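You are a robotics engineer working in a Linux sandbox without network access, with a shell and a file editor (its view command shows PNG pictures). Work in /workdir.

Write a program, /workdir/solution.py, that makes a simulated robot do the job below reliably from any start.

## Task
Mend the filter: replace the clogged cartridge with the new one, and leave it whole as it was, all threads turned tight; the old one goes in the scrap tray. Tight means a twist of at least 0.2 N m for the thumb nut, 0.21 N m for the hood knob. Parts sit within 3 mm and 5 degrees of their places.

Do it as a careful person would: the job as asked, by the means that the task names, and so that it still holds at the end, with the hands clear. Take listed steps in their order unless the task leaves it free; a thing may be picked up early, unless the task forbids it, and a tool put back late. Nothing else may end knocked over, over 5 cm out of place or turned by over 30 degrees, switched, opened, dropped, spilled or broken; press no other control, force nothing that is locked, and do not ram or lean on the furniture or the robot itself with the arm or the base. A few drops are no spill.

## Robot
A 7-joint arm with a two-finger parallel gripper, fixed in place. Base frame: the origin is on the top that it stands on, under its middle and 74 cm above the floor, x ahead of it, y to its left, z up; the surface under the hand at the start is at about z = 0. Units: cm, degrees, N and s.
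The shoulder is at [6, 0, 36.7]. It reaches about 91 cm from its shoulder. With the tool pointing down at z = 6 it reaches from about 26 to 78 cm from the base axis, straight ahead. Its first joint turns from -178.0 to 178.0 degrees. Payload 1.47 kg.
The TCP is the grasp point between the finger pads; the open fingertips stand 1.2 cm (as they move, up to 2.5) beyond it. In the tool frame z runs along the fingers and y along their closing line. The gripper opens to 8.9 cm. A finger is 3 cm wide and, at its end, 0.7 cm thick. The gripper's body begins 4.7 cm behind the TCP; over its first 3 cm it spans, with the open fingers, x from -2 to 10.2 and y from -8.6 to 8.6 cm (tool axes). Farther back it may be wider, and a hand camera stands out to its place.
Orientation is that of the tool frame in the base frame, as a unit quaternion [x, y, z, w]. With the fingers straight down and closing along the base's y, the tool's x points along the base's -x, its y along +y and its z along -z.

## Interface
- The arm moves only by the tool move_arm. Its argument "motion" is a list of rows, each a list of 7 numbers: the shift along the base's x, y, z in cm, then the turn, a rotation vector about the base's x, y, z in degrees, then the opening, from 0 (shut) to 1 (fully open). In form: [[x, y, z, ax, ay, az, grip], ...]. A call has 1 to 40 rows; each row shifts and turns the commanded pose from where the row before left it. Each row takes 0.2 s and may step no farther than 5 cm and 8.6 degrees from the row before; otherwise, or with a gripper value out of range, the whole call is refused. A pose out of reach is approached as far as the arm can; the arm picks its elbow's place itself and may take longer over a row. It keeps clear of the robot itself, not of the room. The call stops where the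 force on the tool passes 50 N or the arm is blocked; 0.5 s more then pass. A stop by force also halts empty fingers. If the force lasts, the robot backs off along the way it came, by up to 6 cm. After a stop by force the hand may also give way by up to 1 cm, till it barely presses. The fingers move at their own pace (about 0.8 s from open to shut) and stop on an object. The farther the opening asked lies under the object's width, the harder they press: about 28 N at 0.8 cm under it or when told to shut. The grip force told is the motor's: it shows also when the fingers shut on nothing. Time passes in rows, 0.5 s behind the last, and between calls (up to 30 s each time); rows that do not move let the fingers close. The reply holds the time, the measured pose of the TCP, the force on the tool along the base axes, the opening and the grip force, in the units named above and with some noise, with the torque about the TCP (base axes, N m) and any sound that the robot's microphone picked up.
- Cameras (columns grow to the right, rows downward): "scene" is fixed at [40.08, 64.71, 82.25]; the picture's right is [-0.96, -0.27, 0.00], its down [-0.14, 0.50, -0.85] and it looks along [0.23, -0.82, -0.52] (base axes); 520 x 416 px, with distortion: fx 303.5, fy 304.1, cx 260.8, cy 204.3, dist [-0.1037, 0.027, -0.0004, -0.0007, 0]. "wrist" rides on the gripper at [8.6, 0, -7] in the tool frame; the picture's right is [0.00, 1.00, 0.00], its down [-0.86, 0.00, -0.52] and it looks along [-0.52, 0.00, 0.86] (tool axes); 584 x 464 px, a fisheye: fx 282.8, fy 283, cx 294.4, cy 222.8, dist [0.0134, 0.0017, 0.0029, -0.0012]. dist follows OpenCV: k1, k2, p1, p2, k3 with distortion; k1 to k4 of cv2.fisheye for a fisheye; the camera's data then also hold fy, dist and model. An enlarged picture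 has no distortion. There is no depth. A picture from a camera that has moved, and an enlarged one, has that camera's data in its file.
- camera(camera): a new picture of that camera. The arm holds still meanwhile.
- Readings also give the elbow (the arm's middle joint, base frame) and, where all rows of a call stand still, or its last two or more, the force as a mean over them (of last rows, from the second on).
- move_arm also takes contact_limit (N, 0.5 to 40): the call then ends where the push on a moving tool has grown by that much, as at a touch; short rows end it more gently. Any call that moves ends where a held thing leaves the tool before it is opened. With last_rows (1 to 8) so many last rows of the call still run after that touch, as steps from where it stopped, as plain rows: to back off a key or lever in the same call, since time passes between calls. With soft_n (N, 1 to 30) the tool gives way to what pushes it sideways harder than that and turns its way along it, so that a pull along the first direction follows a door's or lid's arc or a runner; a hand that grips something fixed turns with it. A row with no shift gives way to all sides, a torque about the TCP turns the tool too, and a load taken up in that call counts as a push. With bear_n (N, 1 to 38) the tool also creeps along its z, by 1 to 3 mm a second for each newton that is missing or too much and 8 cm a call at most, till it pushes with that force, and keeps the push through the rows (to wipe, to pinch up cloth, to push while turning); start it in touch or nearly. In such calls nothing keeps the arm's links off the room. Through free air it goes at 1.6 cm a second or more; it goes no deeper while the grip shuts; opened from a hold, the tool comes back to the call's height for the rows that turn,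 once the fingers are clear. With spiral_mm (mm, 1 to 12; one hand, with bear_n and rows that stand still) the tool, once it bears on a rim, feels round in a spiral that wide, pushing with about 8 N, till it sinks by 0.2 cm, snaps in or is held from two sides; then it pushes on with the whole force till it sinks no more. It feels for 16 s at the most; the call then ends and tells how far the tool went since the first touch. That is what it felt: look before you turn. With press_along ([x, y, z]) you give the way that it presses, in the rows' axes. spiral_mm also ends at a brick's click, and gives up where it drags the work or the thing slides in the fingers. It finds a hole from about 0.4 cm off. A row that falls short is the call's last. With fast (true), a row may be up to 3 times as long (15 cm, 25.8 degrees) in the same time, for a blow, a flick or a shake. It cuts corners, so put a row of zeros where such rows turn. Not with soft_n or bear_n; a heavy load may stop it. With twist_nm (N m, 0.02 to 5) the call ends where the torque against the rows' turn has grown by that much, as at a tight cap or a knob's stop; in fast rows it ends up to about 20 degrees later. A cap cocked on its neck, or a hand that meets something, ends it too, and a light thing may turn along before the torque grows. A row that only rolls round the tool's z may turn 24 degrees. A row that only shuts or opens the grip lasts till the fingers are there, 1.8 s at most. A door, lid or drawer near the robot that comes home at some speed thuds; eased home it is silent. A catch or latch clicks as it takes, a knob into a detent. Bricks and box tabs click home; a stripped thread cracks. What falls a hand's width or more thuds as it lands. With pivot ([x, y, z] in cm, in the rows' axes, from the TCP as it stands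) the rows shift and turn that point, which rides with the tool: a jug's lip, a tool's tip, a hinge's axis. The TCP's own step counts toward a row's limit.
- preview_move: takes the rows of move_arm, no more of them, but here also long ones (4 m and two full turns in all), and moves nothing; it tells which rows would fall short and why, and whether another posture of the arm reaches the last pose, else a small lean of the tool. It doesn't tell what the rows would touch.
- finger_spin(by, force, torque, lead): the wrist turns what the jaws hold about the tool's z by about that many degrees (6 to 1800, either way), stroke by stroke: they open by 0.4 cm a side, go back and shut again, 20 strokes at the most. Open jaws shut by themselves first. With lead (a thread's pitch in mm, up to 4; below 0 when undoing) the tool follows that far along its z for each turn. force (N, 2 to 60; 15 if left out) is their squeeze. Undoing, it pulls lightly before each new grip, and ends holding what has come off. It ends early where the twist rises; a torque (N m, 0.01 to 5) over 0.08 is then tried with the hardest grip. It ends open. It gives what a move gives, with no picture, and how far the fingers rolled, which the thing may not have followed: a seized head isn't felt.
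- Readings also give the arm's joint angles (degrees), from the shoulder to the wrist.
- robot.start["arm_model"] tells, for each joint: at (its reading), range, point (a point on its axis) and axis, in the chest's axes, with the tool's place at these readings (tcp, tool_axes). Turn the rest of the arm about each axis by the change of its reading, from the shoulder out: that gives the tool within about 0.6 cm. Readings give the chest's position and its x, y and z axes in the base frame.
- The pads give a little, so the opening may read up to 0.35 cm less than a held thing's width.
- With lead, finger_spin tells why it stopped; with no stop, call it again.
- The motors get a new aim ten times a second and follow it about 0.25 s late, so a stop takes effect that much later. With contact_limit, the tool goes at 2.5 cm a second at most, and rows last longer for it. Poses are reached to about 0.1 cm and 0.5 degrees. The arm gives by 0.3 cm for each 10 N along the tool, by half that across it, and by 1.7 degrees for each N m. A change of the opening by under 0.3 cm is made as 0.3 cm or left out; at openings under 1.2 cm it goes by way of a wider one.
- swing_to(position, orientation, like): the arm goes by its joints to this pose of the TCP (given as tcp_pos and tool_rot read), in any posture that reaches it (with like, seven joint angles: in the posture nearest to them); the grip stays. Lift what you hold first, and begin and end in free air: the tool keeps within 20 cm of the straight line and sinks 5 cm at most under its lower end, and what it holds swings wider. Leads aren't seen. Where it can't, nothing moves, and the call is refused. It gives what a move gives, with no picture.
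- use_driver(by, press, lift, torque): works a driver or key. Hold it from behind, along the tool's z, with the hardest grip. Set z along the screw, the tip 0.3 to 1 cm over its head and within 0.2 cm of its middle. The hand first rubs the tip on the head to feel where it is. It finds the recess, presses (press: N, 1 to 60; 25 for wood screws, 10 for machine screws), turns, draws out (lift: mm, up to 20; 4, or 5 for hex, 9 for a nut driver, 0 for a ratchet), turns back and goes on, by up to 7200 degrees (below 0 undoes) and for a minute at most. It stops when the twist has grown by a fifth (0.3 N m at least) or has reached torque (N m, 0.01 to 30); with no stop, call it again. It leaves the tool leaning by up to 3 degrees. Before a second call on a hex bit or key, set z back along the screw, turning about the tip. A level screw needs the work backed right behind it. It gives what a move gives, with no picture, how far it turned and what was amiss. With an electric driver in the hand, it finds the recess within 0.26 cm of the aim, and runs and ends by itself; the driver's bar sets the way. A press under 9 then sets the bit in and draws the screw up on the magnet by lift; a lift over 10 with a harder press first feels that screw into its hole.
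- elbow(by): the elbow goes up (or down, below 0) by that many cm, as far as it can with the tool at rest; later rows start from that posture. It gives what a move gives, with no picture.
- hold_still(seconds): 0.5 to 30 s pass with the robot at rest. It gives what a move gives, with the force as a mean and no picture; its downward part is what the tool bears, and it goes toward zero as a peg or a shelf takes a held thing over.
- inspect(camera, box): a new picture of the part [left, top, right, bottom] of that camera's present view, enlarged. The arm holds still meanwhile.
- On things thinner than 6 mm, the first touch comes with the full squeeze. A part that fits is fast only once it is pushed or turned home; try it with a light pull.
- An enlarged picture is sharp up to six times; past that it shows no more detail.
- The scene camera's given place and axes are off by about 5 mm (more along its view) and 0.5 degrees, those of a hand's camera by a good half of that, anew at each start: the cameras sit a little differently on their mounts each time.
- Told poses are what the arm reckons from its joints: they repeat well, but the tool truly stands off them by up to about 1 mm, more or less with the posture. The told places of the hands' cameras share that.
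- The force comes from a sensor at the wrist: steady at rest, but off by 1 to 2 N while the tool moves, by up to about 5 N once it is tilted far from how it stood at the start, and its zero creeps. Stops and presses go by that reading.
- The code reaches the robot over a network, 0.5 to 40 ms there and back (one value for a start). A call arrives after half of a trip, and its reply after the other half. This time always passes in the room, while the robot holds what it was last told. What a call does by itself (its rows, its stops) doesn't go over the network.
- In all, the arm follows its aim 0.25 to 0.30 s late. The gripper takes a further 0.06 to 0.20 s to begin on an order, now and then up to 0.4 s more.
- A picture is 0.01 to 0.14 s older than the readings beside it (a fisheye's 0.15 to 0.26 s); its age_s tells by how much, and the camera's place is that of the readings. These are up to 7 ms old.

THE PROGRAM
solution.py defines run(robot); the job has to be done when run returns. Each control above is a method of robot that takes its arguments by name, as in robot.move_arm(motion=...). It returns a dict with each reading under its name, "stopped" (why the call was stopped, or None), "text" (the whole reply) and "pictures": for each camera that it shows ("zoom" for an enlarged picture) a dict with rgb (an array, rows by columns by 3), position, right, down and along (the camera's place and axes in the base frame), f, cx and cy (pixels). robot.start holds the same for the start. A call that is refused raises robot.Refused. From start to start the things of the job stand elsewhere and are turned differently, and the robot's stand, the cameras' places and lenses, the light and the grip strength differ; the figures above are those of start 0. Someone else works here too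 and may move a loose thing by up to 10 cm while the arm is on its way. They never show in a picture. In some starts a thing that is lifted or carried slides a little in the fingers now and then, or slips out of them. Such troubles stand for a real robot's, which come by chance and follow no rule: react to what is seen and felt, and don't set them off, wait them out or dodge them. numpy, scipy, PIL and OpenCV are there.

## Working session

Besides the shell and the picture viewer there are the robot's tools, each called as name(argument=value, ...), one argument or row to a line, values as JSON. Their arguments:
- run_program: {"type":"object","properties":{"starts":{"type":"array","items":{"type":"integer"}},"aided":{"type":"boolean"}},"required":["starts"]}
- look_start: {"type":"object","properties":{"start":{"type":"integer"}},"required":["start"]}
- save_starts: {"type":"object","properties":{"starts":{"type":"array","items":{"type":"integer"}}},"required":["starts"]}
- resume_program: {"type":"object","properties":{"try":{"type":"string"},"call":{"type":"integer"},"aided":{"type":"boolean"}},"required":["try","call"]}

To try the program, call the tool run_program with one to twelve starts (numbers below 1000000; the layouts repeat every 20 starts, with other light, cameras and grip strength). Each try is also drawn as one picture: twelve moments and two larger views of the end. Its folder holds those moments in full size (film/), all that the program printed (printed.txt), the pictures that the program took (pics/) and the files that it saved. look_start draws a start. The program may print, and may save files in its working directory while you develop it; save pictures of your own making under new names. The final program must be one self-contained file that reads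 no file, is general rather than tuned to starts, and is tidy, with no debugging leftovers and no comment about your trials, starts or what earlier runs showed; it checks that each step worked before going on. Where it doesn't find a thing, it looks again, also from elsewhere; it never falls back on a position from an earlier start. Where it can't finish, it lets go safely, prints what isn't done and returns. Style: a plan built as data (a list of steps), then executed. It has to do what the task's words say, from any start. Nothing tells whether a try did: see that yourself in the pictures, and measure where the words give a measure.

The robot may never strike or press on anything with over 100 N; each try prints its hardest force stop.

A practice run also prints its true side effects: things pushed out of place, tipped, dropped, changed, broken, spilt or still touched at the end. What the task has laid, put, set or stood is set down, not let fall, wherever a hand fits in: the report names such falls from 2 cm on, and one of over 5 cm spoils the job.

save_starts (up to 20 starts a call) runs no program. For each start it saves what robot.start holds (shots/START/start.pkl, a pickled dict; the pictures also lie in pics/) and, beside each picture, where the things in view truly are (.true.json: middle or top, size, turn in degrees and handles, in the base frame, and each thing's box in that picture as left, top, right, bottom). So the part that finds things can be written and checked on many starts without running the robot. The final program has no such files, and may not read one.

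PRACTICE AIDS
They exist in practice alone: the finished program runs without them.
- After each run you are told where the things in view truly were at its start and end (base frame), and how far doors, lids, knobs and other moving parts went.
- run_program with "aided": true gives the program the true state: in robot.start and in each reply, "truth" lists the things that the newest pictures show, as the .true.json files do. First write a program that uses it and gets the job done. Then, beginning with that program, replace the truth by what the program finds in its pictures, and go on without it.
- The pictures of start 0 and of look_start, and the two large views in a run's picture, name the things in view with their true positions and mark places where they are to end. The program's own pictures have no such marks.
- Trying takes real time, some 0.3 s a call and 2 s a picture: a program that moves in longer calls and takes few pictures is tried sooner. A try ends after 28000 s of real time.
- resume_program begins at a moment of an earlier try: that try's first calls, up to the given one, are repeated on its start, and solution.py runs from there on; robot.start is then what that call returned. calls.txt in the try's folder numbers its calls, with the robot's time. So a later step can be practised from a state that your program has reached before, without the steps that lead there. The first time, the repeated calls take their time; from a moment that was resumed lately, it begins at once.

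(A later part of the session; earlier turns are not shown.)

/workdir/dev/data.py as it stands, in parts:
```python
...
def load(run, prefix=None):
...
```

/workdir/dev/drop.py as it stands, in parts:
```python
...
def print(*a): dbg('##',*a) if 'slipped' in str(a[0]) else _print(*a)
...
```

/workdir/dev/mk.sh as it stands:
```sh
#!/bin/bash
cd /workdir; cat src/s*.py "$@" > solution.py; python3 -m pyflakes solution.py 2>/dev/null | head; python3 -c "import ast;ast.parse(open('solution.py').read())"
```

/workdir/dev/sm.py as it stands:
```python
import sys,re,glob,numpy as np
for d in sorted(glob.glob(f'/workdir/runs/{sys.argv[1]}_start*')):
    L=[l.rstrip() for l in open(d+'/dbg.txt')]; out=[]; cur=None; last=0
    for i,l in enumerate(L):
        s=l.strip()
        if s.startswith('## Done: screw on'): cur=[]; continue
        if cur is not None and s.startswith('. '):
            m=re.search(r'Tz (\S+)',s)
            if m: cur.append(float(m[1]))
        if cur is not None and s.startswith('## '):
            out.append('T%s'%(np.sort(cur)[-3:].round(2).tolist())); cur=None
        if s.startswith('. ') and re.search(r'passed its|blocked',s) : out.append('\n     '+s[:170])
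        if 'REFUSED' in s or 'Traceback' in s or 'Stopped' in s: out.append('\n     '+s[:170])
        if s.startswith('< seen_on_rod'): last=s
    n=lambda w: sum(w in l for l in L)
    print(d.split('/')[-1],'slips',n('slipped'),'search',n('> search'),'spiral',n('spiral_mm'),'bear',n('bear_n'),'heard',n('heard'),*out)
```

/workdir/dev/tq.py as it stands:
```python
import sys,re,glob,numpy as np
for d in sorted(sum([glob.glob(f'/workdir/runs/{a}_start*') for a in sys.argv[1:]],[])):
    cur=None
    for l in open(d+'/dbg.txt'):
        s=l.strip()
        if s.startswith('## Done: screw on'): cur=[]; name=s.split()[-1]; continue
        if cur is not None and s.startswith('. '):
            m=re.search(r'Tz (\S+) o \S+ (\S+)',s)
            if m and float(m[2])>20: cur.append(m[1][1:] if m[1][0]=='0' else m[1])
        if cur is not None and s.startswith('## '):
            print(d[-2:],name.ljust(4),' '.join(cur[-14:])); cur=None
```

```bash
cd /workdir; python3 dev/sm.py 037 | cut -c1-220; python3 dev/tq.py 037; grep -h "< hood_error" runs/037_*/dbg.txt | awk '{printf "%s ",$3}'
```

```text
037_start64 slips 0 search 1 spiral 0 bear 0 heard 0 T[0.34, 0.34, 0.38] T[0.32, 0.35, 0.37]
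037_start65 slips 0 search 1 spiral 0 bear 0 heard 0 T[0.26, 0.29, 0.37] T[0.29, 0.31, 0.42]
037_start66 slips 0 search 1 spiral 0 bear 0 heard 0 T[0.31, 0.34, 0.39] T[0.35, 0.42, 0.44]
037_start67 slips 0 search 1 spiral 0 bear 0 heard 0 T[0.28, 0.29, 0.34] T[0.3, 0.35, 0.36]
037_start68 slips 0 search 1 spiral 0 bear 0 heard 0 T[0.26, 0.3, 0.32] T[0.3, 0.31, 0.33]
037_start69 slips 0 search 2 spiral 0 bear 0 heard 0 T[0.29, 0.33, 0.35] T[0.33, 0.35, 0.38]
037_start70 slips 0 search 1 spiral 0 bear 0 heard 0 T[0.3, 0.3, 0.31] T[0.31, 0.37, 0.41]
037_start71 slips 0 search 1 spiral 0 bear 1 heard 0 T[0.31, 0.32, 0.34] T[0.3, 0.31, 0.4]
037_start72 slips 0 search 1 spiral 0 bear 0 heard 0 T[0.3, 0.33, 0.34] T[0.33, 0.41, 0.43]
037_start73 slips 0 search 1 spiral 0 bear 0 heard 0 T[0.32, 0.35, 0.37] T[0.3, 0.31, 0.31]
037_start74 slips 0 search 1 spiral 0 bear 0 heard 0 T[0.31, 0.33, 0.38] T[0.3, 0.31, 0.36]
037_start75 slips 0 search 1 spiral 0 bear 0 heard 0 T[0.28, 0.29, 0.35] T[0.32, 0.37, 0.45]
64 nut  .04 .21 .19 .11 .13 .21 .34 .38 .34
64 knob .04 .15 .16 .19 .28 .32 .25 .35 .31 .26 .26 .13 .37
65 nut  .13 .19 .24 .37 .29 .25 .14 .18 .15 .13 .08 .09 .23 .26
65 knob -0.02 .11 .11 .2 .14 .16 .27 .29 .31 .42
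66 nut  .17 .15 .24 .31 .2 .26 .21 .18 .16 .12 .11 .2 .34 .39
66 knob .01 .16 .15 .16 .21 .25 .19 .27 .28 .35 .42 .44
67 nut  -0.01 .14 .17 .18 .15 .07 .17 .22 .28 .29 .34
67 knob .02 .12 .11 .14 .19 .2 .26 .25 .26 .3 .35 .36
68 nut  .0 .06 .16 .19 .21 .25 .32 .3 .26
68 knob .0 .1 .19 .12 .16 .31 .21 .33 .3
69 nut  -0.03 .26 .29 .26 .33 .35
69 knob .01 .13 .12 .14 .2 .19 .22 .33 .38 .35
70 nut  .02 .12 .17 .22 .22 .26 .3 .3 .31
70 knob .02 .09 .11 .19 .2 .19 .31 .3 .37 .41
71 nut  .01 .13 .14 .2 .26 .19 .15 .13 .1 .06 .15 .32 .31 .34
71 knob .02 .11 .17 .18 .22 .22 .31 .3 .4
72 nut  .15 .27 .3 .33 .25 .15 .23 .2 .19 .16 .1 .07 .22 .34
72 knob .01 .15 .14 .19 .19 .2 .22 .33 .28 .43 .41
73 nut  -0.01 .13 .14 .2 .17 .23 .24 .35 .37 .32
73 knob .03 .16 .19 .17 .24 .3 .13 .12 .22 .31 .31
74 nut  .1 .16 .18 .23 .25 .21 .19 .16 .13 .06 .24 .31 .38 .33
74 knob -0.02 .12 .1 .12 .18 .18 .3 .31 .36
75 nut  .08 .15 .21 .28 .25 .27 .21 .2 .16 .11 .14 .24 .29 .35
75 knob -0.01 .15 .16 .11 .2 .17 .2 .3 .32 .37 .45
0.16 0.30 -0.36 -12.02 -12.08 0.28 0.46 0.06 0.02 -0.03 -0.10 -0.22 -0.26 1.94 1.92 0.31 0.37 0.10 0.07 -0.22 -0.16 -0.91 -0.90 -0.35 -0.45 0.16 0.13 
```

```bash
cd /workdir; cp -r src dev/src_v5; dev/mk.sh; wc -l solution.py; grep -n "dbg\|truth\|open(\|pickle" solution.py | head; md5sum solution.py
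```

```text
1806 solution.py
e09389629a64c71cc8f3e2d29811b31d  solution.py
```

run_program(
  starts=[76,77,78,79,80,81,82,83,84,85,86,87],
)

```text
start 76: the program ran to its end; ended at 871 s after 585 calls; force stops 0; side effects: none; picture: runs/038_start76/film.png
truly, at the start (base frame, cm): new cartridge middle [49.2, -17.9, 2.8], turned 161.0 degrees; filter hood middle [46.0, -7.0, 7.6], turned 180.0 degrees; hood knob middle [46.0, -7.0, 13.1], turned 180.0 degrees; scrap top [29.5, -5.5, 0.4], turned 180.0 degrees; leaflet middle [18.7, -36.3, 13.3], turned 164.0 degrees; scrap tray middle [29.5, -5.5, 1.5], turned 180.0 degrees
truly, at the end (base frame, cm): filter hood middle [46.0, -7.0, 7.6], turned 180.0 degrees; hood knob middle [46.0, -7.0, 13.1], turned 71.0 degrees; clogged cartridge middle [29.5, -5.5, 3.2], turned -177.0 degrees; scrap top [29.5, -5.5, 0.4], turned 180.0 degrees; scrap tray middle [29.5, -5.5, 1.5], turned 180.0 degrees
Done: find the filter
Done: find the scrap tray and the new cartridge
Done: take off the hood knob
Done: take off the hood
Done: take off the thumb nut
Done: take off the clamp disc
Done: put the clogged cartridge in the scrap tray
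Done: put on the new cartridge
Done: put on the clamp disc
Done: screw on the thumb nut
Done: tighten the thumb nut
Done: put on the hood
Done: turn the hood as it was
Done: screw on the hood knob
Done: tighten the hood knob
Done: see that the hood has stayed in place

start 77: the program ran to its end; ended at 886 s after 582 calls; force stops 0; side effects: none; picture: runs/038_start77/film.png
truly, at the start (base frame, cm): new cartridge middle [41.9, -16.3, 2.8], turned 125.0 degrees; filter hood middle [51.0, -7.0, 7.6], turned 180.0 degrees; hood knob middle [51.0, -7.0, 13.1], turned 180.0 degrees; scrap top [34.5, -5.5, 0.4], turned 180.0 degrees
truly, at the end (base frame, cm): filter hood middle [51.0, -7.0, 7.6], turned 180.0 degrees; hood knob middle [51.0, -7.0, 13.1], turned 66.0 degrees; clogged cartridge middle [34.4, -5.2, 3.2], turned 178.0 degrees; scrap top [34.5, -5.5, 0.4], turned 180.0 degrees; scrap tray middle [34.5, -5.5, 1.5], turned 180.0 degrees
Done: find the filter
Done: find the scrap tray and the new cartridge
Done: take off the hood knob
Done: take off the hood
Done: take off the thumb nut
Done: take off the clamp disc
Done: put the clogged cartridge in the scrap tray
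Done: put on the new cartridge
Done: put on the clamp disc
Done: screw on the thumb nut
Done: tighten the thumb nut
Done: put on the hood
Done: turn the hood as it was
Done: screw on the hood knob
Done: tighten the hood knob
Done: see that the hood has stayed in place

start 78: the program ran to its end; ended at 888 s after 580 calls; force stops 0; side effects: none; picture: runs/038_start78/film.png
truly, at the start (base frame, cm): new cartridge middle [68.8, -24.4, 2.8], turned -30.0 degrees; filter hood middle [56.0, -17.0, 7.6], turned 180.0 degrees; hood knob middle [56.0, -17.0, 13.1], turned 180.0 degrees; scrap top [39.5, -15.5, 0.4], turned 180.0 degrees; scrap tray middle [39.5, -15.5, 1.5], turned 180.0 degrees; leaflet middle [20.3, -33.4, 13.3], turned 180.0 degrees
truly, at the end (base frame, cm): filter hood middle [56.0, -17.0, 7.6], turned -180.0 degrees; hood knob middle [56.0, -17.0, 13.1], turned 53.0 degrees; clogged cartridge middle [39.2, -15.3, 3.2], turned -175.0 degrees; scrap top [39.5, -15.5, 0.4], turned 180.0 degrees; scrap tray middle [39.5, -15.5, 1.5], turned 180.0 degrees
Done: find the filter
Done: find the scrap tray and the new cartridge
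Done: take off the hood knob
Done: take off the hood
Done: take off the thumb nut
Done: take off the clamp disc
Done: put the clogged cartridge in the scrap tray
Done: put on the new cartridge
Done: put on the clamp disc
Done: screw on the thumb nut
Done: tighten the thumb nut
Done: put on the hood
Done: turn the hood as it was
Done: screw on the hood knob
Done: tighten the hood knob
Done: see that the hood has stayed in place

start 79: the program ran to its end; ended at 854 s after 570 calls; force stops 0; side effects: none; picture: runs/038_start79/film.png
truly, at the start (base frame, cm): new cartridge middle [65.1, -0.1, 2.8], turned 126.0 degrees; filter hood middle [46.0, -17.0, 7.6], turned 180.0 degrees; hood knob middle [46.0, -17.0, 13.1], turned 180.0 degrees; scrap top [29.5, -15.5, 0.4], turned 180.0 degrees; scrap tray middle [29.5, -15.5, 1.5], turned 180.0 degrees; leaflet middle [29.0, -43.9, 13.3], turned 162.0 degrees
truly, at the end (base frame, cm): filter hood middle [46.0, -17.1, 7.6], turned -180.0 degrees; hood knob middle [46.0, -17.0, 13.1], turned -1.0 degrees; clogged cartridge middle [29.3, -15.4, 3.2], turned -176.0 degrees; scrap top [29.5, -15.5, 0.4], turned 180.0 degrees; scrap tray middle [29.5, -15.5, 1.5], turned 180.0 degrees; leaflet middle [29.0, -43.9, 13.3], turned 162.0 degrees
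Done: find the filter
Done: find the scrap tray and the new cartridge
Done: take off the hood knob
Done: take off the hood
Done: take off the thumb nut
Done: take off the clamp disc
Done: put the clogged cartridge in the scrap tray
Done: put on the new cartridge
Done: put on the clamp disc
Done: screw on the thumb nut
Done: tighten the thumb nut
Done: put on the hood
Done: turn the hood as it was
Done: screw on the hood knob
Done: tighten the hood knob
Done: see that the hood has stayed in place

start 80: the program ran to its end; ended at 879 s after 564 calls; force stops 0; side effects: none; picture: runs/038_start80/film.png
truly, at the start (base frame, cm): new cartridge middle [56.0, -16.3, 2.8], turned 97.0 degrees; filter hood middle [46.0, -12.0, 7.6], turned 180.0 degrees; hood knob middle [46.0, -12.0, 13.1], turned 180.0 degrees; scrap top [29.5, -10.5, 0.4], turned 180.0 degrees; leaflet middle [20.7, -29.2, 13.3], turned -177.0 degrees; scrap tray middle [29.5, -10.5, 1.5], turned 180.0 degrees
truly, at the end (base frame, cm): filter hood middle [46.0, -12.0, 7.6], turned -179.0 degrees; hood knob middle [46.0, -12.0, 13.1], turned 57.0 degrees; clogged cartridge middle [29.2, -9.9, 3.2], turned -177.0 degrees; scrap top [29.5, -10.5, 0.4], turned 180.0 degrees; scrap tray middle [29.5, -10.5, 1.5], turned 180.0 degrees; leaflet middle [20.7, -29.2, 13.3], turned -177.0 degrees
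Done: find the filter
Done: find the scrap tray and the new cartridge
Done: take off the hood knob
Done: take off the hood
Done: take off the thumb nut
Done: take off the clamp disc
Done: put the clogged cartridge in the scrap tray
Done: put on the new cartridge
Done: put on the clamp disc
Done: screw on the thumb nut
Done: tighten the thumb nut
Done: put on the hood
Done: turn the hood as it was
Done: screw on the hood knob
Done: tighten the hood knob
Done: see that the hood has stayed in place

start 81: the program ran to its end; ended at 834 s after 555 calls; force stops 0; side effects: none; picture: runs/038_start81/film.png
truly, at the start (base frame, cm): new cartridge middle [54.3, 10.8, 2.8], turned 86.0 degrees; filter hood middle [56.0, -7.0, 7.6], turned 180.0 degrees; hood knob middle [56.0, -7.0, 13.1], turned 180.0 degrees; scrap top [39.5, -5.5, 0.4], turned 180.0 degrees; scrap tray middle [39.5, -5.5, 1.5], turned 180.0 degrees; leaflet middle [19.8, -25.3, 13.3], turned 171.0 degrees
truly, at the end (base frame, cm): filter hood middle [56.0, -7.0, 7.6], turned -180.0 degrees; hood knob middle [56.0, -7.0, 13.1], turned -98.0 degrees; clogged cartridge middle [39.3, -5.6, 3.2], turned -175.0 degrees; scrap top [39.5, -5.5, 0.4], turned 180.0 degrees; scrap tray middle [39.5, -5.5, 1.5], turned 180.0 degrees
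Done: find the filter
Done: find the scrap tray and the new cartridge
Done: take off the hood knob
Done: take off the hood
Done: take off the thumb nut
Done: take off the clamp disc
Done: put the clogged cartridge in the scrap tray
Done: put on the new cartridge
Done: put on the clamp disc
Done: screw on the thumb nut
Done: tighten the thumb nut
Done: put on the hood
Done: turn the hood as it was
Done: screw on the hood knob
Done: tighten the hood knob
Done: see that the hood has stayed in place

start 82: the program ran to its end; ended at 922 s after 590 calls; force stops 0; side effects: none; picture: runs/038_start82/film.png
truly, at the start (base frame, cm): new cartridge middle [38.6, 13.4, 2.8], turned 55.0 degrees; filter hood middle [41.0, 3.0, 7.6], turned 180.0 degrees; hood knob middle [41.0, 3.0, 13.1], turned 180.0 degrees; scrap top [24.5, 4.5, 0.4], turned 180.0 degrees; leaflet middle [25.1, -27.1, 13.3], turned 163.0 degrees; scrap tray middle [24.5, 4.5, 1.5], turned 180.0 degrees
truly, at the end (base frame, cm): filter hood middle [41.0, 2.9, 7.6], turned 180.0 degrees; hood knob middle [41.0, 3.0, 13.1], turned -102.0 degrees; clogged cartridge middle [27.4, 5.9, 3.2], turned -177.0 degrees; scrap top [24.5, 4.5, 0.4], turned 180.0 degrees; scrap tray middle [24.5, 4.5, 1.5], turned 180.0 degrees; leaflet middle [25.1, -27.1, 13.3], turned 163.0 degrees
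Done: find the filter
Done: find the scrap tray and the new cartridge
Done: take off the hood knob
Done: take off the hood
Done: take off the thumb nut
Done: take off the clamp disc
Done: put the clogged cartridge in the scrap tray
Done: put on the new cartridge
Done: put on the clamp disc
Done: screw on the thumb nut
Done: tighten the thumb nut
Done: put on the hood
Done: turn the hood as it was
Done: screw on the hood knob
Done: tighten the hood knob
Done: see that the hood has stayed in place

start 83: the program ran to its end; ended at 1209 s after 762 calls; force stops 0; side effects: none; picture: runs/038_start83/film.png
truly, at the start (base frame, cm): new cartridge middle [46.7, -7.8, 2.8], turned -89.0 degrees; filter hood middle [41.0, -17.0, 7.6], turned 180.0 degrees; hood knob middle [41.0, -17.0, 13.1], turned 180.0 degrees; scrap top [24.5, -15.5, 0.4], turned 180.0 degrees
truly, at the end (base frame, cm): filter hood middle [41.0, -17.0, 7.6], turned -180.0 degrees; hood knob middle [41.0, -17.0, 13.1], turned -10.0 degrees; clogged cartridge middle [24.4, -15.3, 3.2], turned -177.0 degrees; scrap top [24.5, -15.5, 0.4], turned 180.0 degrees; scrap tray middle [24.5, -15.5, 1.5], turned 180.0 degrees; leaflet middle [16.2, -34.6, 13.3], turned 179.0 degrees
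Done: find the filter
Done: find the scrap tray and the new cartridge
Done: take off the hood knob
The filter hood slipped out of the fingers; looking for it.
Done: take off the hood
Done: take off the thumb nut
Done: take off the clamp disc
Done: put the clogged cartridge in the scrap tray
Done: put on the new cartridge
The clamp disc slipped out of the fingers; looking for it.
Done: put on the clamp disc
Done: screw on the thumb nut
Done: tighten the thumb nut
Done: put on the hood
Done: turn the hood as it was
Done: screw on the hood knob
Done: tighten the hood knob
Done: see that the hood has stayed in place

start 84: the program ran to its end; ended at 868 s after 576 calls; force stops 0; side effects: none; picture: runs/038_start84/film.png
truly, at the start (base frame, cm): new cartridge middle [37.4, -43.1, 2.8], turned -167.0 degrees; filter hood middle [43.1, -33.2, 7.6], turned -45.0 degrees; hood knob middle [43.1, -33.2, 13.1], turned -45.0 degrees; scrap top [53.7, -46.0, 0.4], turned -45.0 degrees
truly, at the end (base frame, cm): filter hood middle [43.1, -33.3, 7.6], turned -45.0 degrees; hood knob middle [43.1, -33.2, 13.1], turned 164.0 degrees; clogged cartridge middle [53.9, -46.4, 3.2], turned -45.0 degrees; scrap top [53.7, -46.0, 0.4], turned -45.0 degrees; scrap tray middle [53.7, -46.0, 1.5], turned -45.0 degrees; leaflet middle [78.6, -42.4, 13.3], turned -44.0 degrees
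Done: find the filter
Done: find the scrap tray and the new cartridge
Done: take off the hood knob
Done: take off the hood
Done: take off the thumb nut
Done: take off the clamp disc
Done: put the clogged cartridge in the scrap tray
Done: put on the new cartridge
Done: put on the clamp disc
Done: screw on the thumb nut
Done: tighten the thumb nut
Done: put on the hood
Done: turn the hood as it was
Done: screw on the hood knob
Done: tighten the hood knob
Done: see that the hood has stayed in place

start 85: the program ran to its end; ended at 865 s after 556 calls; force stops 0; side effects: none; picture: runs/038_start85/film.png
truly, at the start (base frame, cm): new cartridge middle [60.2, -17.0, 2.8], turned 104.0 degrees; filter hood middle [46.0, -12.0, 7.6], turned 180.0 degrees; hood knob middle [46.0, -12.0, 13.1], turned 180.0 degrees; scrap top [29.5, -10.5, 0.4], turned 180.0 degrees; leaflet middle [18.1, -43.9, 13.3], turned 163.0 degrees; scrap tray middle [29.5, -10.5, 1.5], turned 180.0 degrees
truly, at the end (base frame, cm): filter hood middle [46.0, -12.0, 7.6], turned 179.0 degrees; hood knob middle [46.0, -12.0, 13.1], turned 54.0 degrees; clogged cartridge middle [29.1, -10.4, 3.2], turned -175.0 degrees; scrap top [29.5, -10.5, 0.4], turned 180.0 degrees; scrap tray middle [29.5, -10.5, 1.5], turned 180.0 degrees
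Done: find the filter
Done: find the scrap tray and the new cartridge
Done: take off the hood knob
Done: take off the hood
Done: take off the thumb nut
Done: take off the clamp disc
Done: put the clogged cartridge in the scrap tray
Done: put on the new cartridge
Done: put on the clamp disc
Done: screw on the thumb nut
Done: tighten the thumb nut
Done: put on the hood
Done: turn the hood as it was
Done: screw on the hood knob
Done: tighten the hood knob
Done: see that the hood has stayed in place

start 86: the program ran to its end; ended at 1000 s after 657 calls; force stops 0; side effects: none; picture: runs/038_start86/film.png
truly, at the start (base frame, cm): new cartridge middle [64.0, -16.3, 2.8], turned -172.0 degrees; filter hood middle [46.0, -17.0, 7.6], turned 180.0 degrees; hood knob middle [46.0, -17.0, 13.1], turned 180.0 degrees; scrap top [29.5, -15.5, 0.4], turned 180.0 degrees; scrap tray middle [29.5, -15.5, 1.5], turned 180.0 degrees
truly, at the end (base frame, cm): filter hood middle [46.0, -17.0, 7.6], turned 180.0 degrees; hood knob middle [46.0, -17.0, 13.1], turned 54.0 degrees; clogged cartridge middle [29.4, -15.4, 3.2], turned 177.0 degrees; scrap top [29.5, -15.5, 0.4], turned 180.0 degrees; scrap tray middle [29.5, -15.5, 1.5], turned 180.0 degrees; leaflet middle [26.7, -48.2, 13.3], turned 169.0 degrees
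Done: find the filter
Done: find the scrap tray and the new cartridge
Done: take off the hood knob
Done: take off the hood
Done: take off the thumb nut
Done: take off the clamp disc
Done: put the clogged cartridge in the scrap tray
Done: put on the new cartridge
Done: put on the clamp disc
Done: screw on the thumb nut
Done: tighten the thumb nut
Done: put on the hood
Done: turn the hood as it was
Done: screw on the hood knob
Done: tighten the hood knob
Done: see that the hood has stayed in place

start 87: the program ran to its end; ended at 933 s after 613 calls; force stops 0; side effects: none; picture: runs/038_start87/film.png
truly, at the start (base frame, cm): new cartridge middle [52.0, 7.3, 2.8], turned -42.0 degrees; filter hood middle [51.0, -12.0, 7.6], turned 180.0 degrees; hood knob middle [51.0, -12.0, 13.1], turned 180.0 degrees; scrap top [34.5, -10.5, 0.4], turned 180.0 degrees; scrap tray middle [34.5, -10.5, 1.5], turned 180.0 degrees
truly, at the end (base frame, cm): filter hood middle [50.9, -12.0, 7.6], turned -180.0 degrees; hood knob middle [51.0, -12.0, 13.1], turned 57.0 degrees; clogged cartridge middle [34.1, -10.2, 3.2], turned -178.0 degrees; scrap top [34.5, -10.5, 0.4], turned 180.0 degrees; scrap tray middle [34.5, -10.5, 1.5], turned 180.0 degrees; leaflet middle [21.4, -33.9, 13.3], turned -163.0 degrees
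Done: find the filter
Done: find the scrap tray and the new cartridge
Done: take off the hood knob
Done: take off the hood
Done: take off the thumb nut
Done: take off the clamp disc
Done: put the clogged cartridge in the scrap tray
Done: put on the new cartridge
Done: put on the clamp disc
Done: screw on the thumb nut
Done: tighten the thumb nut
Done: put on the hood
Done: turn the hood as it was
Done: screw on the hood knob
Done: tighten the hood knob
Done: see that the hood has stayed in place
```

View /workdir/runs/038_start83/film.png

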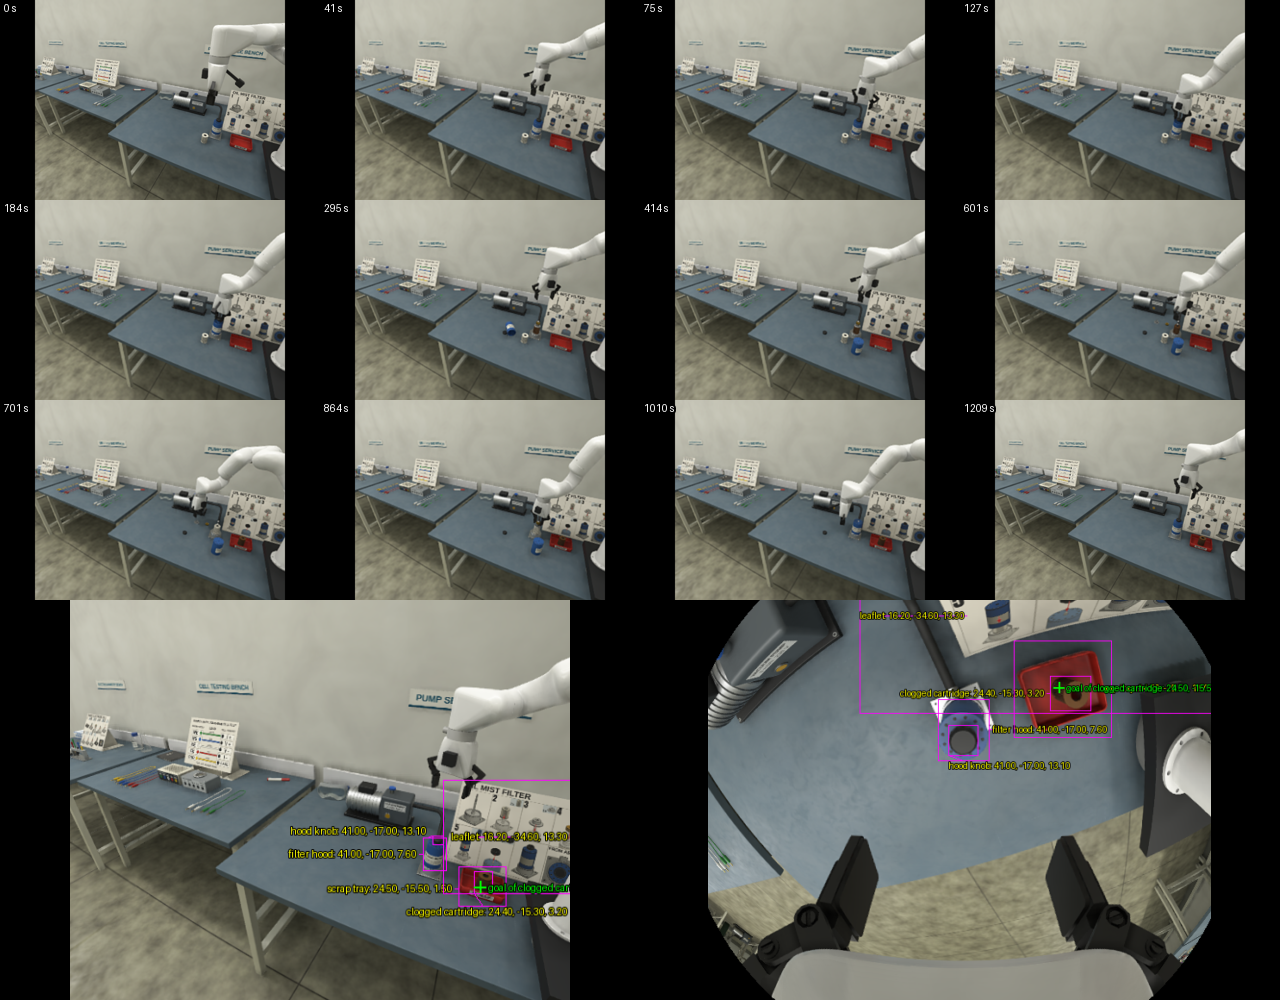

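View /workdir/runs/038_start82/film.png

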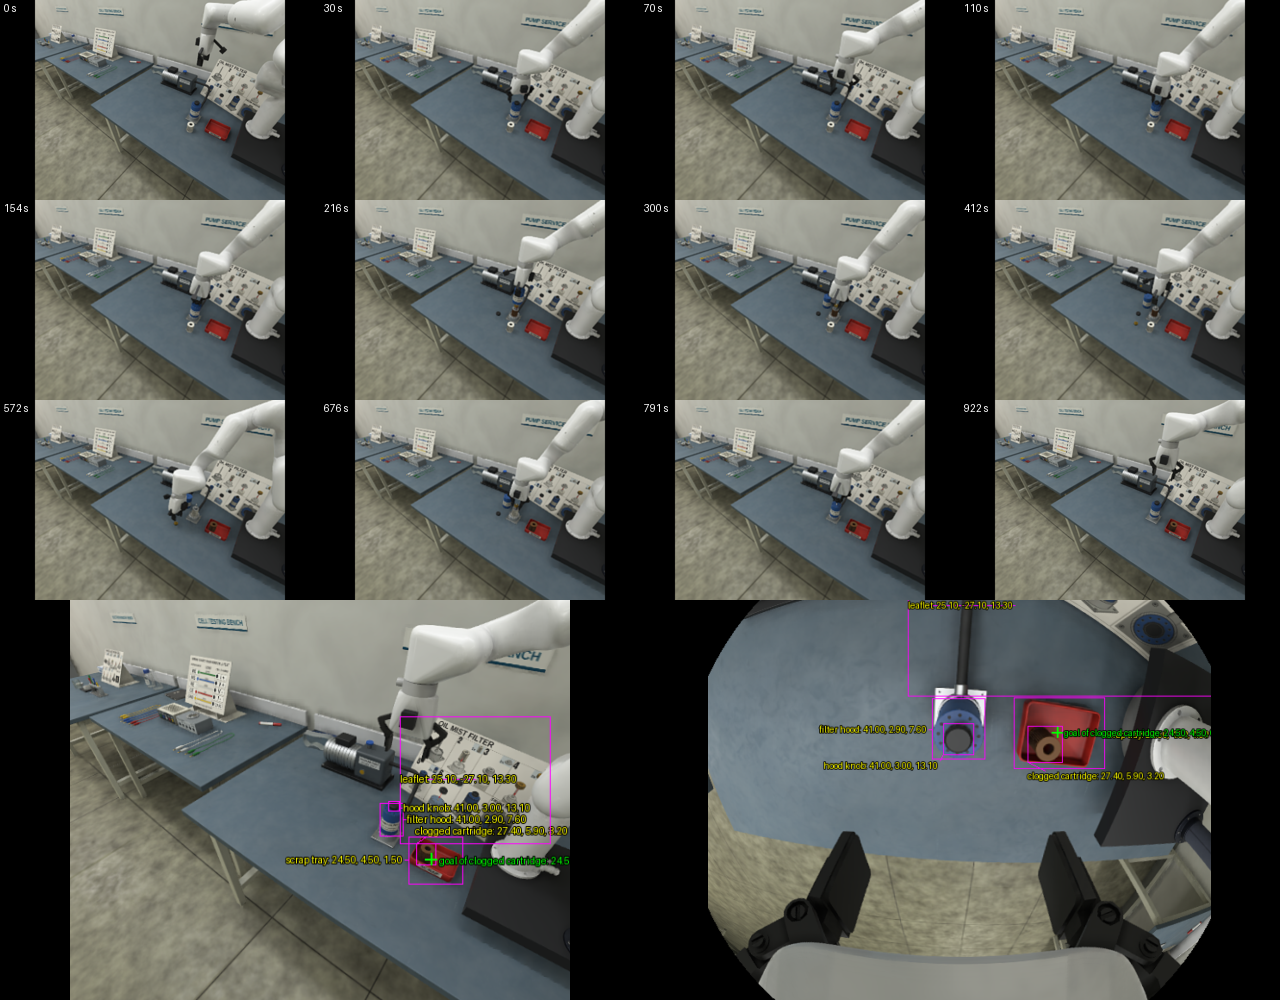

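```bash
cd /workdir; ls runs/038_start83; ls runs/038_start83/pics | head -5; ls runs/038_start83/pics | wc -l; sed -n '1,6p;400,404p' runs/038_start83/calls.txt | cut -c1-260; cat runs/038_start83/printed.txt | head -3; df -h /workdir | tail -1
```

```text
calls.txt
film
film.png
pics
printed.txt
solution.py
000_scene.json
000_scene.png
000_wrist.json
000_wrist.png
001_wrist.json
186
1 0.0 s camera
2 0.1 s camera
3 3.7 s swing_to
4 4.9 s move_arm
5 6.1 s move_arm
6 7.2 s move_arm
400 638.1 s move_arm
401 639.3 s move_arm
402 640.2 s move_arm
403 641.2 s move_arm
404 641.2 s inspect
Done: find the filter
Done: find the scrap tray and the new cartridge
Done: take off the hood knob
/dev/vda        252G   11G   71G  14% /
```

```bash
cd /workdir; ls shots | head -3; python3 - <<'E'
import json,glob
for f in sorted(glob.glob('shots/902/pics/*.true.json')+glob.glob('shots/902/*.true.json'))[:1]:
    t=json.load(open(f)); t=t if isinstance(t,list) else t.get('things',t)
    for x in t: print(json.dumps(x)[:330])
E
```

```text
0
1
10
{"name": "new cartridge", "centre": [38.6, 13.4, 2.8], "size": [4.0, 4.0, 5.5], "yaw": 55.0, "tilt": 0, "foot_top_z": [0.0, 5.5], "box": [316, 277, 333, 301]}
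{"name": "filter hood", "centre": [41.0, 3.0, 7.6], "size": [5.8, 5.8, 9.1], "yaw": 180.0, "tilt": 0, "foot_top_z": [3.0, 12.1], "box": [312, 234, 336, 268]}
{"name": "hood knob", "centre": [41.0, 3.0, 13.1], "size": [3.2, 3.2, 1.9], "yaw": 180.0, "tilt": 0, "foot_top_z": [12.1, 14.0], "box": [321, 232, 332, 242]}
{"name": "scrap", "top": [24.5, 4.5, 0.4], "size": [12.4, 9.4], "yaw": 180.0}
{"name": "leaflet", "centre": [25.1, -27.1, 13.3], "size": [42.0, 19.3, 26.5], "yaw": 163.0, "tilt": 0, "foot_top_z": [0.0, 26.5], "box": [314, 143, 456, 257]}
```

```bash
cd /workdir; cat dev/ns.py; python3 dev/ns.py | cut -c1-200 | tail -50
```

```text
import sys,re,glob
for d in sorted(glob.glob('/workdir/runs/*_start*')):
    if sys.argv[1:] and d.split('/')[-1][:3] not in sys.argv[1:]: continue
    try: L=[l.strip() for l in open(d+'/dbg.txt')]
    except: continue
    drop=False
    for i,l in enumerate(L):
        if l.startswith('@@ drop'): drop=True
        if 'left the tool' in l or (not drop and 'slipped' in l and not any('left the tool' in x for x in L[i-4:i])):
            step=[x for x in L[:i] if x.startswith('## Done')][-1][9:]
            prev=[x for x in L[:i] if x.startswith('. ') and ' F ' in x][-1]
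            name=next((re.search(r'The (.*) slipped',x)[1] for x in L[i:i+8] if 'slipped' in x),'?')
            T=next((x for x in L[i:i+80] if x.startswith('TRUTH '+name)),'')
            print(d.split('/')[-1],name,'| after',step[:22],'|',re.search(r't\d+ \[.*?\]',prev)[0],'->',(re.search(r't\d+ \[.*?\]',l) or [''])[0],'|',T[len(name)+7:])
018_start4 clamp disc | after put on the new cartrid | t486 [37.02, -16.5, 2.98] -> t488 [36.91, -16.44, 17.03] | [35.9, -3.8, 0.7] yaw 25.0 tilt 0
024_start18 hood knob | after find the scrap tray an | t166 [58.01, -5.17, 17.02] -> t172 [58.13, -5.19, 4.53] | [58.1, -5.8, 1.0] yaw -40.0 tilt 0
024_start18 clamp disc | after put on the new cartrid | t504 [49.04, -28.7, 17.03] -> t506 [55.88, -17.0, 17.09] | [56.0, -17.0, 9.2] yaw 177.0 tilt 0
024_start18 thumb nut | after put on the clamp disc | t531 [49.12, -5.37, 2.81] -> t532 [49.1, -5.3, 15.55] | [49.8, 0.2, 0.7] yaw 106.0 tilt 180
024_start6 filter hood | after tighten the thumb nut | t686 [45.91, -17.01, 19.11] ->  | 
028_start0 thumb nut | after take off the hood | t341 [46.03, -11.96, 14.27] -> t342 [46.01, -11.99, 16.34] | [46.0, -12.0, 11.3] yaw -31.0 tilt 0
028_start0 filter hood | after take off the clamp dis | t2186 [56.37, -20.78, 20.96] -> t2188 [56.33, -20.76, 20.99] | [67.4, -14.1, 2.9] yaw 38.0 tilt 90
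028_start5 new cartridge | after take off the clamp dis | t1040 [42.5, -2.18, 20.14] -> t1042 [42.55, -2.14, 15.02] | [38.6, -2.2, 2.8] yaw 104.0 tilt 0
028_start8 filter hood | after take off the clamp dis | t2084 [42.11, -17.23, 22.48] -> t2086 [42.24, -17.24, 18.93] | [40.7, -13.5, 4.6] yaw -123.0 tilt 0
029_start29 filter hood | after tighten the thumb nut | t632 [55.38, -19.79, 8.47] -> t634 [55.32, -19.77, 22.43] | [55.3, -19.9, 4.6] yaw 175.0 tilt 0
029_start31 thumb nut | after take off the hood | t353 [41.86, -5.61, 16.9] -> t357 [41.9, -5.63, 9.83] | [42.1, -5.5, 0.7] yaw -70.0 tilt 0
029_start31 filter hood | after tighten the thumb nut | t678 [53.88, -25.93, 8.4] -> t680 [53.8, -25.85, 20.73] | [50.5, -22.7, 5.2] yaw -174.0 tilt 47
030_start32 filter hood | after take off the clamp dis | t2667 [53.94, 9.88, 8.35] -> t2668 [53.95, 9.87, 22.48] | [53.9, 10.2, 4.6] yaw -173.0 tilt 0
030_start37 filter hood | after take off the clamp dis | t3286 [62.46, -4.12, 3.79] -> t3288 [62.36, -4.18, 18.05] | [58.7, -11.4, 2.9] yaw 20.0 tilt 90
032_start42 thumb nut | after take off the hood | t389 [48.69, 12.26, 16.97] -> t394 [48.71, 12.28, 5.44] | [48.7, 12.2, 0.7] yaw -72.0 tilt 0
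033_start34 thumb nut | after take off the clamp dis | t633 [68.3, -12.65, 2.78] -> t635 [68.24, -12.55, 15.43] | [70.6, -11.4, 0.7] yaw 72.0 tilt 0
033_start34 new cartridge | after take off the clamp dis | t1049 [56.12, -15.04, 20.04] -> t1050 [53.81, -11.47, 20.02] | [55.2, -9.9, 2.8] yaw -163.0 tilt 0
033_start34 filter hood | after take off the clamp dis | t1439 [59.82, -10.09, 8.45] -> t1440 [59.82, -10.06, 22.38] | [59.0, -11.2, 4.6] yaw -48.0 tilt 0
033_start36 ? | after take off the clamp dis | t646 [41.84, -13.93, 2.47] -> t649 [42.03, -13.94, 2.86] | 
033_start36 hood knob | after take off the clamp dis | t856 [65.48, -6.92, 20.97] -> t858 [65.47, -6.89, 17.43] | [63.7, 17.9, 1.0] yaw 132.0 tilt 180
033_start37 thumb nut | after take off the clamp dis | t1211 [56.96, 3.35, 21.01] -> t1214 [56.98, 3.36, 15.09] | [91.3, 32.3, -73.3] yaw 20.0 tilt 0
034_start24 new cartridge | after take off the clamp dis | t2355 [16.96, -48.73, 2.27] -> t2356 [16.92, -48.67, 17.66] | [-49.0, 13.0, -72.0] yaw 156.0 tilt 90
035_start32 thumb nut | after take off the clamp dis | t563 [66.61, 10.67, 32.01] -> t566 [66.61, 10.59, 21.02] | [61.1, -1.2, 0.8] yaw 138.0 tilt 6
035_start58 thumb nut | after take off the hood | t373 [55.89, -16.77, 16.82] -> t374 [52.32, -7.01, 16.85] | [-8.6, 14.6, 1.3] yaw -3.0 tilt 90
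035_start61 clamp disc | after take off the clamp dis | t954 [64.66, 22.2, 2.86] -> t955 [64.59, 22.19, 16.87] | [71.9, 18.2, 0.7] yaw 179.0 tilt 180
035_start61 filter hood | after take off the clamp dis | t2006 [62.09, 3.33, 8.36] -> t2007 [62.05, 3.32, 22.3] | [62.0, -4.0, 2.9] yaw -173.0 tilt 90
035_start63 thumb nut | after take off the clamp dis | t619 [61.93, -13.01, 3.11] -> t620 [61.85, -13.03, 17.04] | [11.9, 5.3, 1.3] yaw -168.0 tilt 90
036_start45 filter hood | after tighten the thumb nut | t775 [56.53, -6.06, 8.37] -> t777 [56.52, -6.11, 21.47] | [56.6, -6.1, 4.6] yaw -173.0 tilt 0
037_start67 ? | after put on the new cartrid | t514 [60.08, -4.2, 2.89] -> t516 [59.99, -4.17, 2.9] | 
```

```bash
cd /workdir; grep -n -B12 -A14 "left the tool" runs/037_start67/dbg.txt | cut -c1-170
```

```text
534-          . 332 t508 [60.14, -4.36, 8.39] h-54 p-0.2 F [0.1, -0.3, 0.1] Tz 0.0 o 4.39 0.1 
535-          . 333 t509 [60.07, -4.21, 8.36] h-54 p-0.2 F [0.0, -0.2, 0.1] Tz -0.01 o 4.39 0.0 
536-        . 334 inspect
537-      < close_view .
538-      = fit_shifted (p disc@[60.06 -4.26  0.  ] lean 0/0, 0.90, 174)
539-      = fit_shifted (p disc@[60.34 -4.92  1.4 ] lean 180/0, 0.53, 112)
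540-      = has_colour True
541-    < seen_standing p disc@[60.06 -4.26  0.  ] lean 0/0
542-  < locate p disc@[60.06 -4.26  0.  ] lean 0/0
543-  > reach_for clamp disc grasp [60.1 -4.3  3. ] h-54 w2.4 p0 turn0
544-    . 335 t512 [60.07, -4.22, 8.35] h-54 p-0.2 F [0.0, -0.3, 0.0] Tz 0.0 o 3.6 0.0 
545-    . 336 t514 [60.08, -4.2, 2.89] h-54 p-0.2 F [0.1, -0.2, 0.3] Tz 0.0 o 3.6 0.0 contact_limit=5 
546:    . 337 t516 [59.99, -4.17, 2.9] h-54 p-0.2 F [0.2, -0.4, 0.6] Tz -0.01 o 2.23 3.0 stopped in row 1: the held thing left the tool; th
547-    . 338 t516 [59.98, -4.17, 2.9] h-54 p-0.2 F [0.1, -0.3, 0.3] Tz -0.01 o 3.55 0.0 
548-    . 339 t518 [59.96, -4.17, 8.34] h-54 p-0.2 F [0.2, -0.3, 0.3] Tz 0.0 o 3.55 0.0 
549-  < reach_for False
550-  > locate clamp disc
551-    > seen_standing clamp disc [60.06 -4.26  0.7 ]
552-      > close_view clamp disc [60.06 -4.26  0.7 ] -54.06
553-        > hover [60.06 -4.26  8.4 ] -54.06 4.40
554-          . 340 t519 [60.06, -4.22, 8.38] h-54 p-0.2 F [0.1, -0.3, 0.1] Tz 0.0 o 4.37 0.0 
555-          . 341 t520 [60.06, -4.22, 8.39] h-54 p-0.2 F [0.1, -0.2, 0.1] Tz 0.0 o 4.37 0.0 
556-        . 342 inspect
557-           TRUTH clamp disc [60.1, -4.2, 0.7] yaw -165.0 tilt 0
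558-      < close_view .
559-      = fit_shifted (p disc@[60.   -4.23  0.  ] lean 0/0, 0.86, 174)
560-      = fit_shifted (p disc@[60.21 -4.81  1.4 ] lean 180/0, 0.55, 112)
```

```bash
cd /workdir; cp solution.py dev/solution_clean_v5.py; dev/mk.sh dev/tail.py
```

```text
(no output)
```

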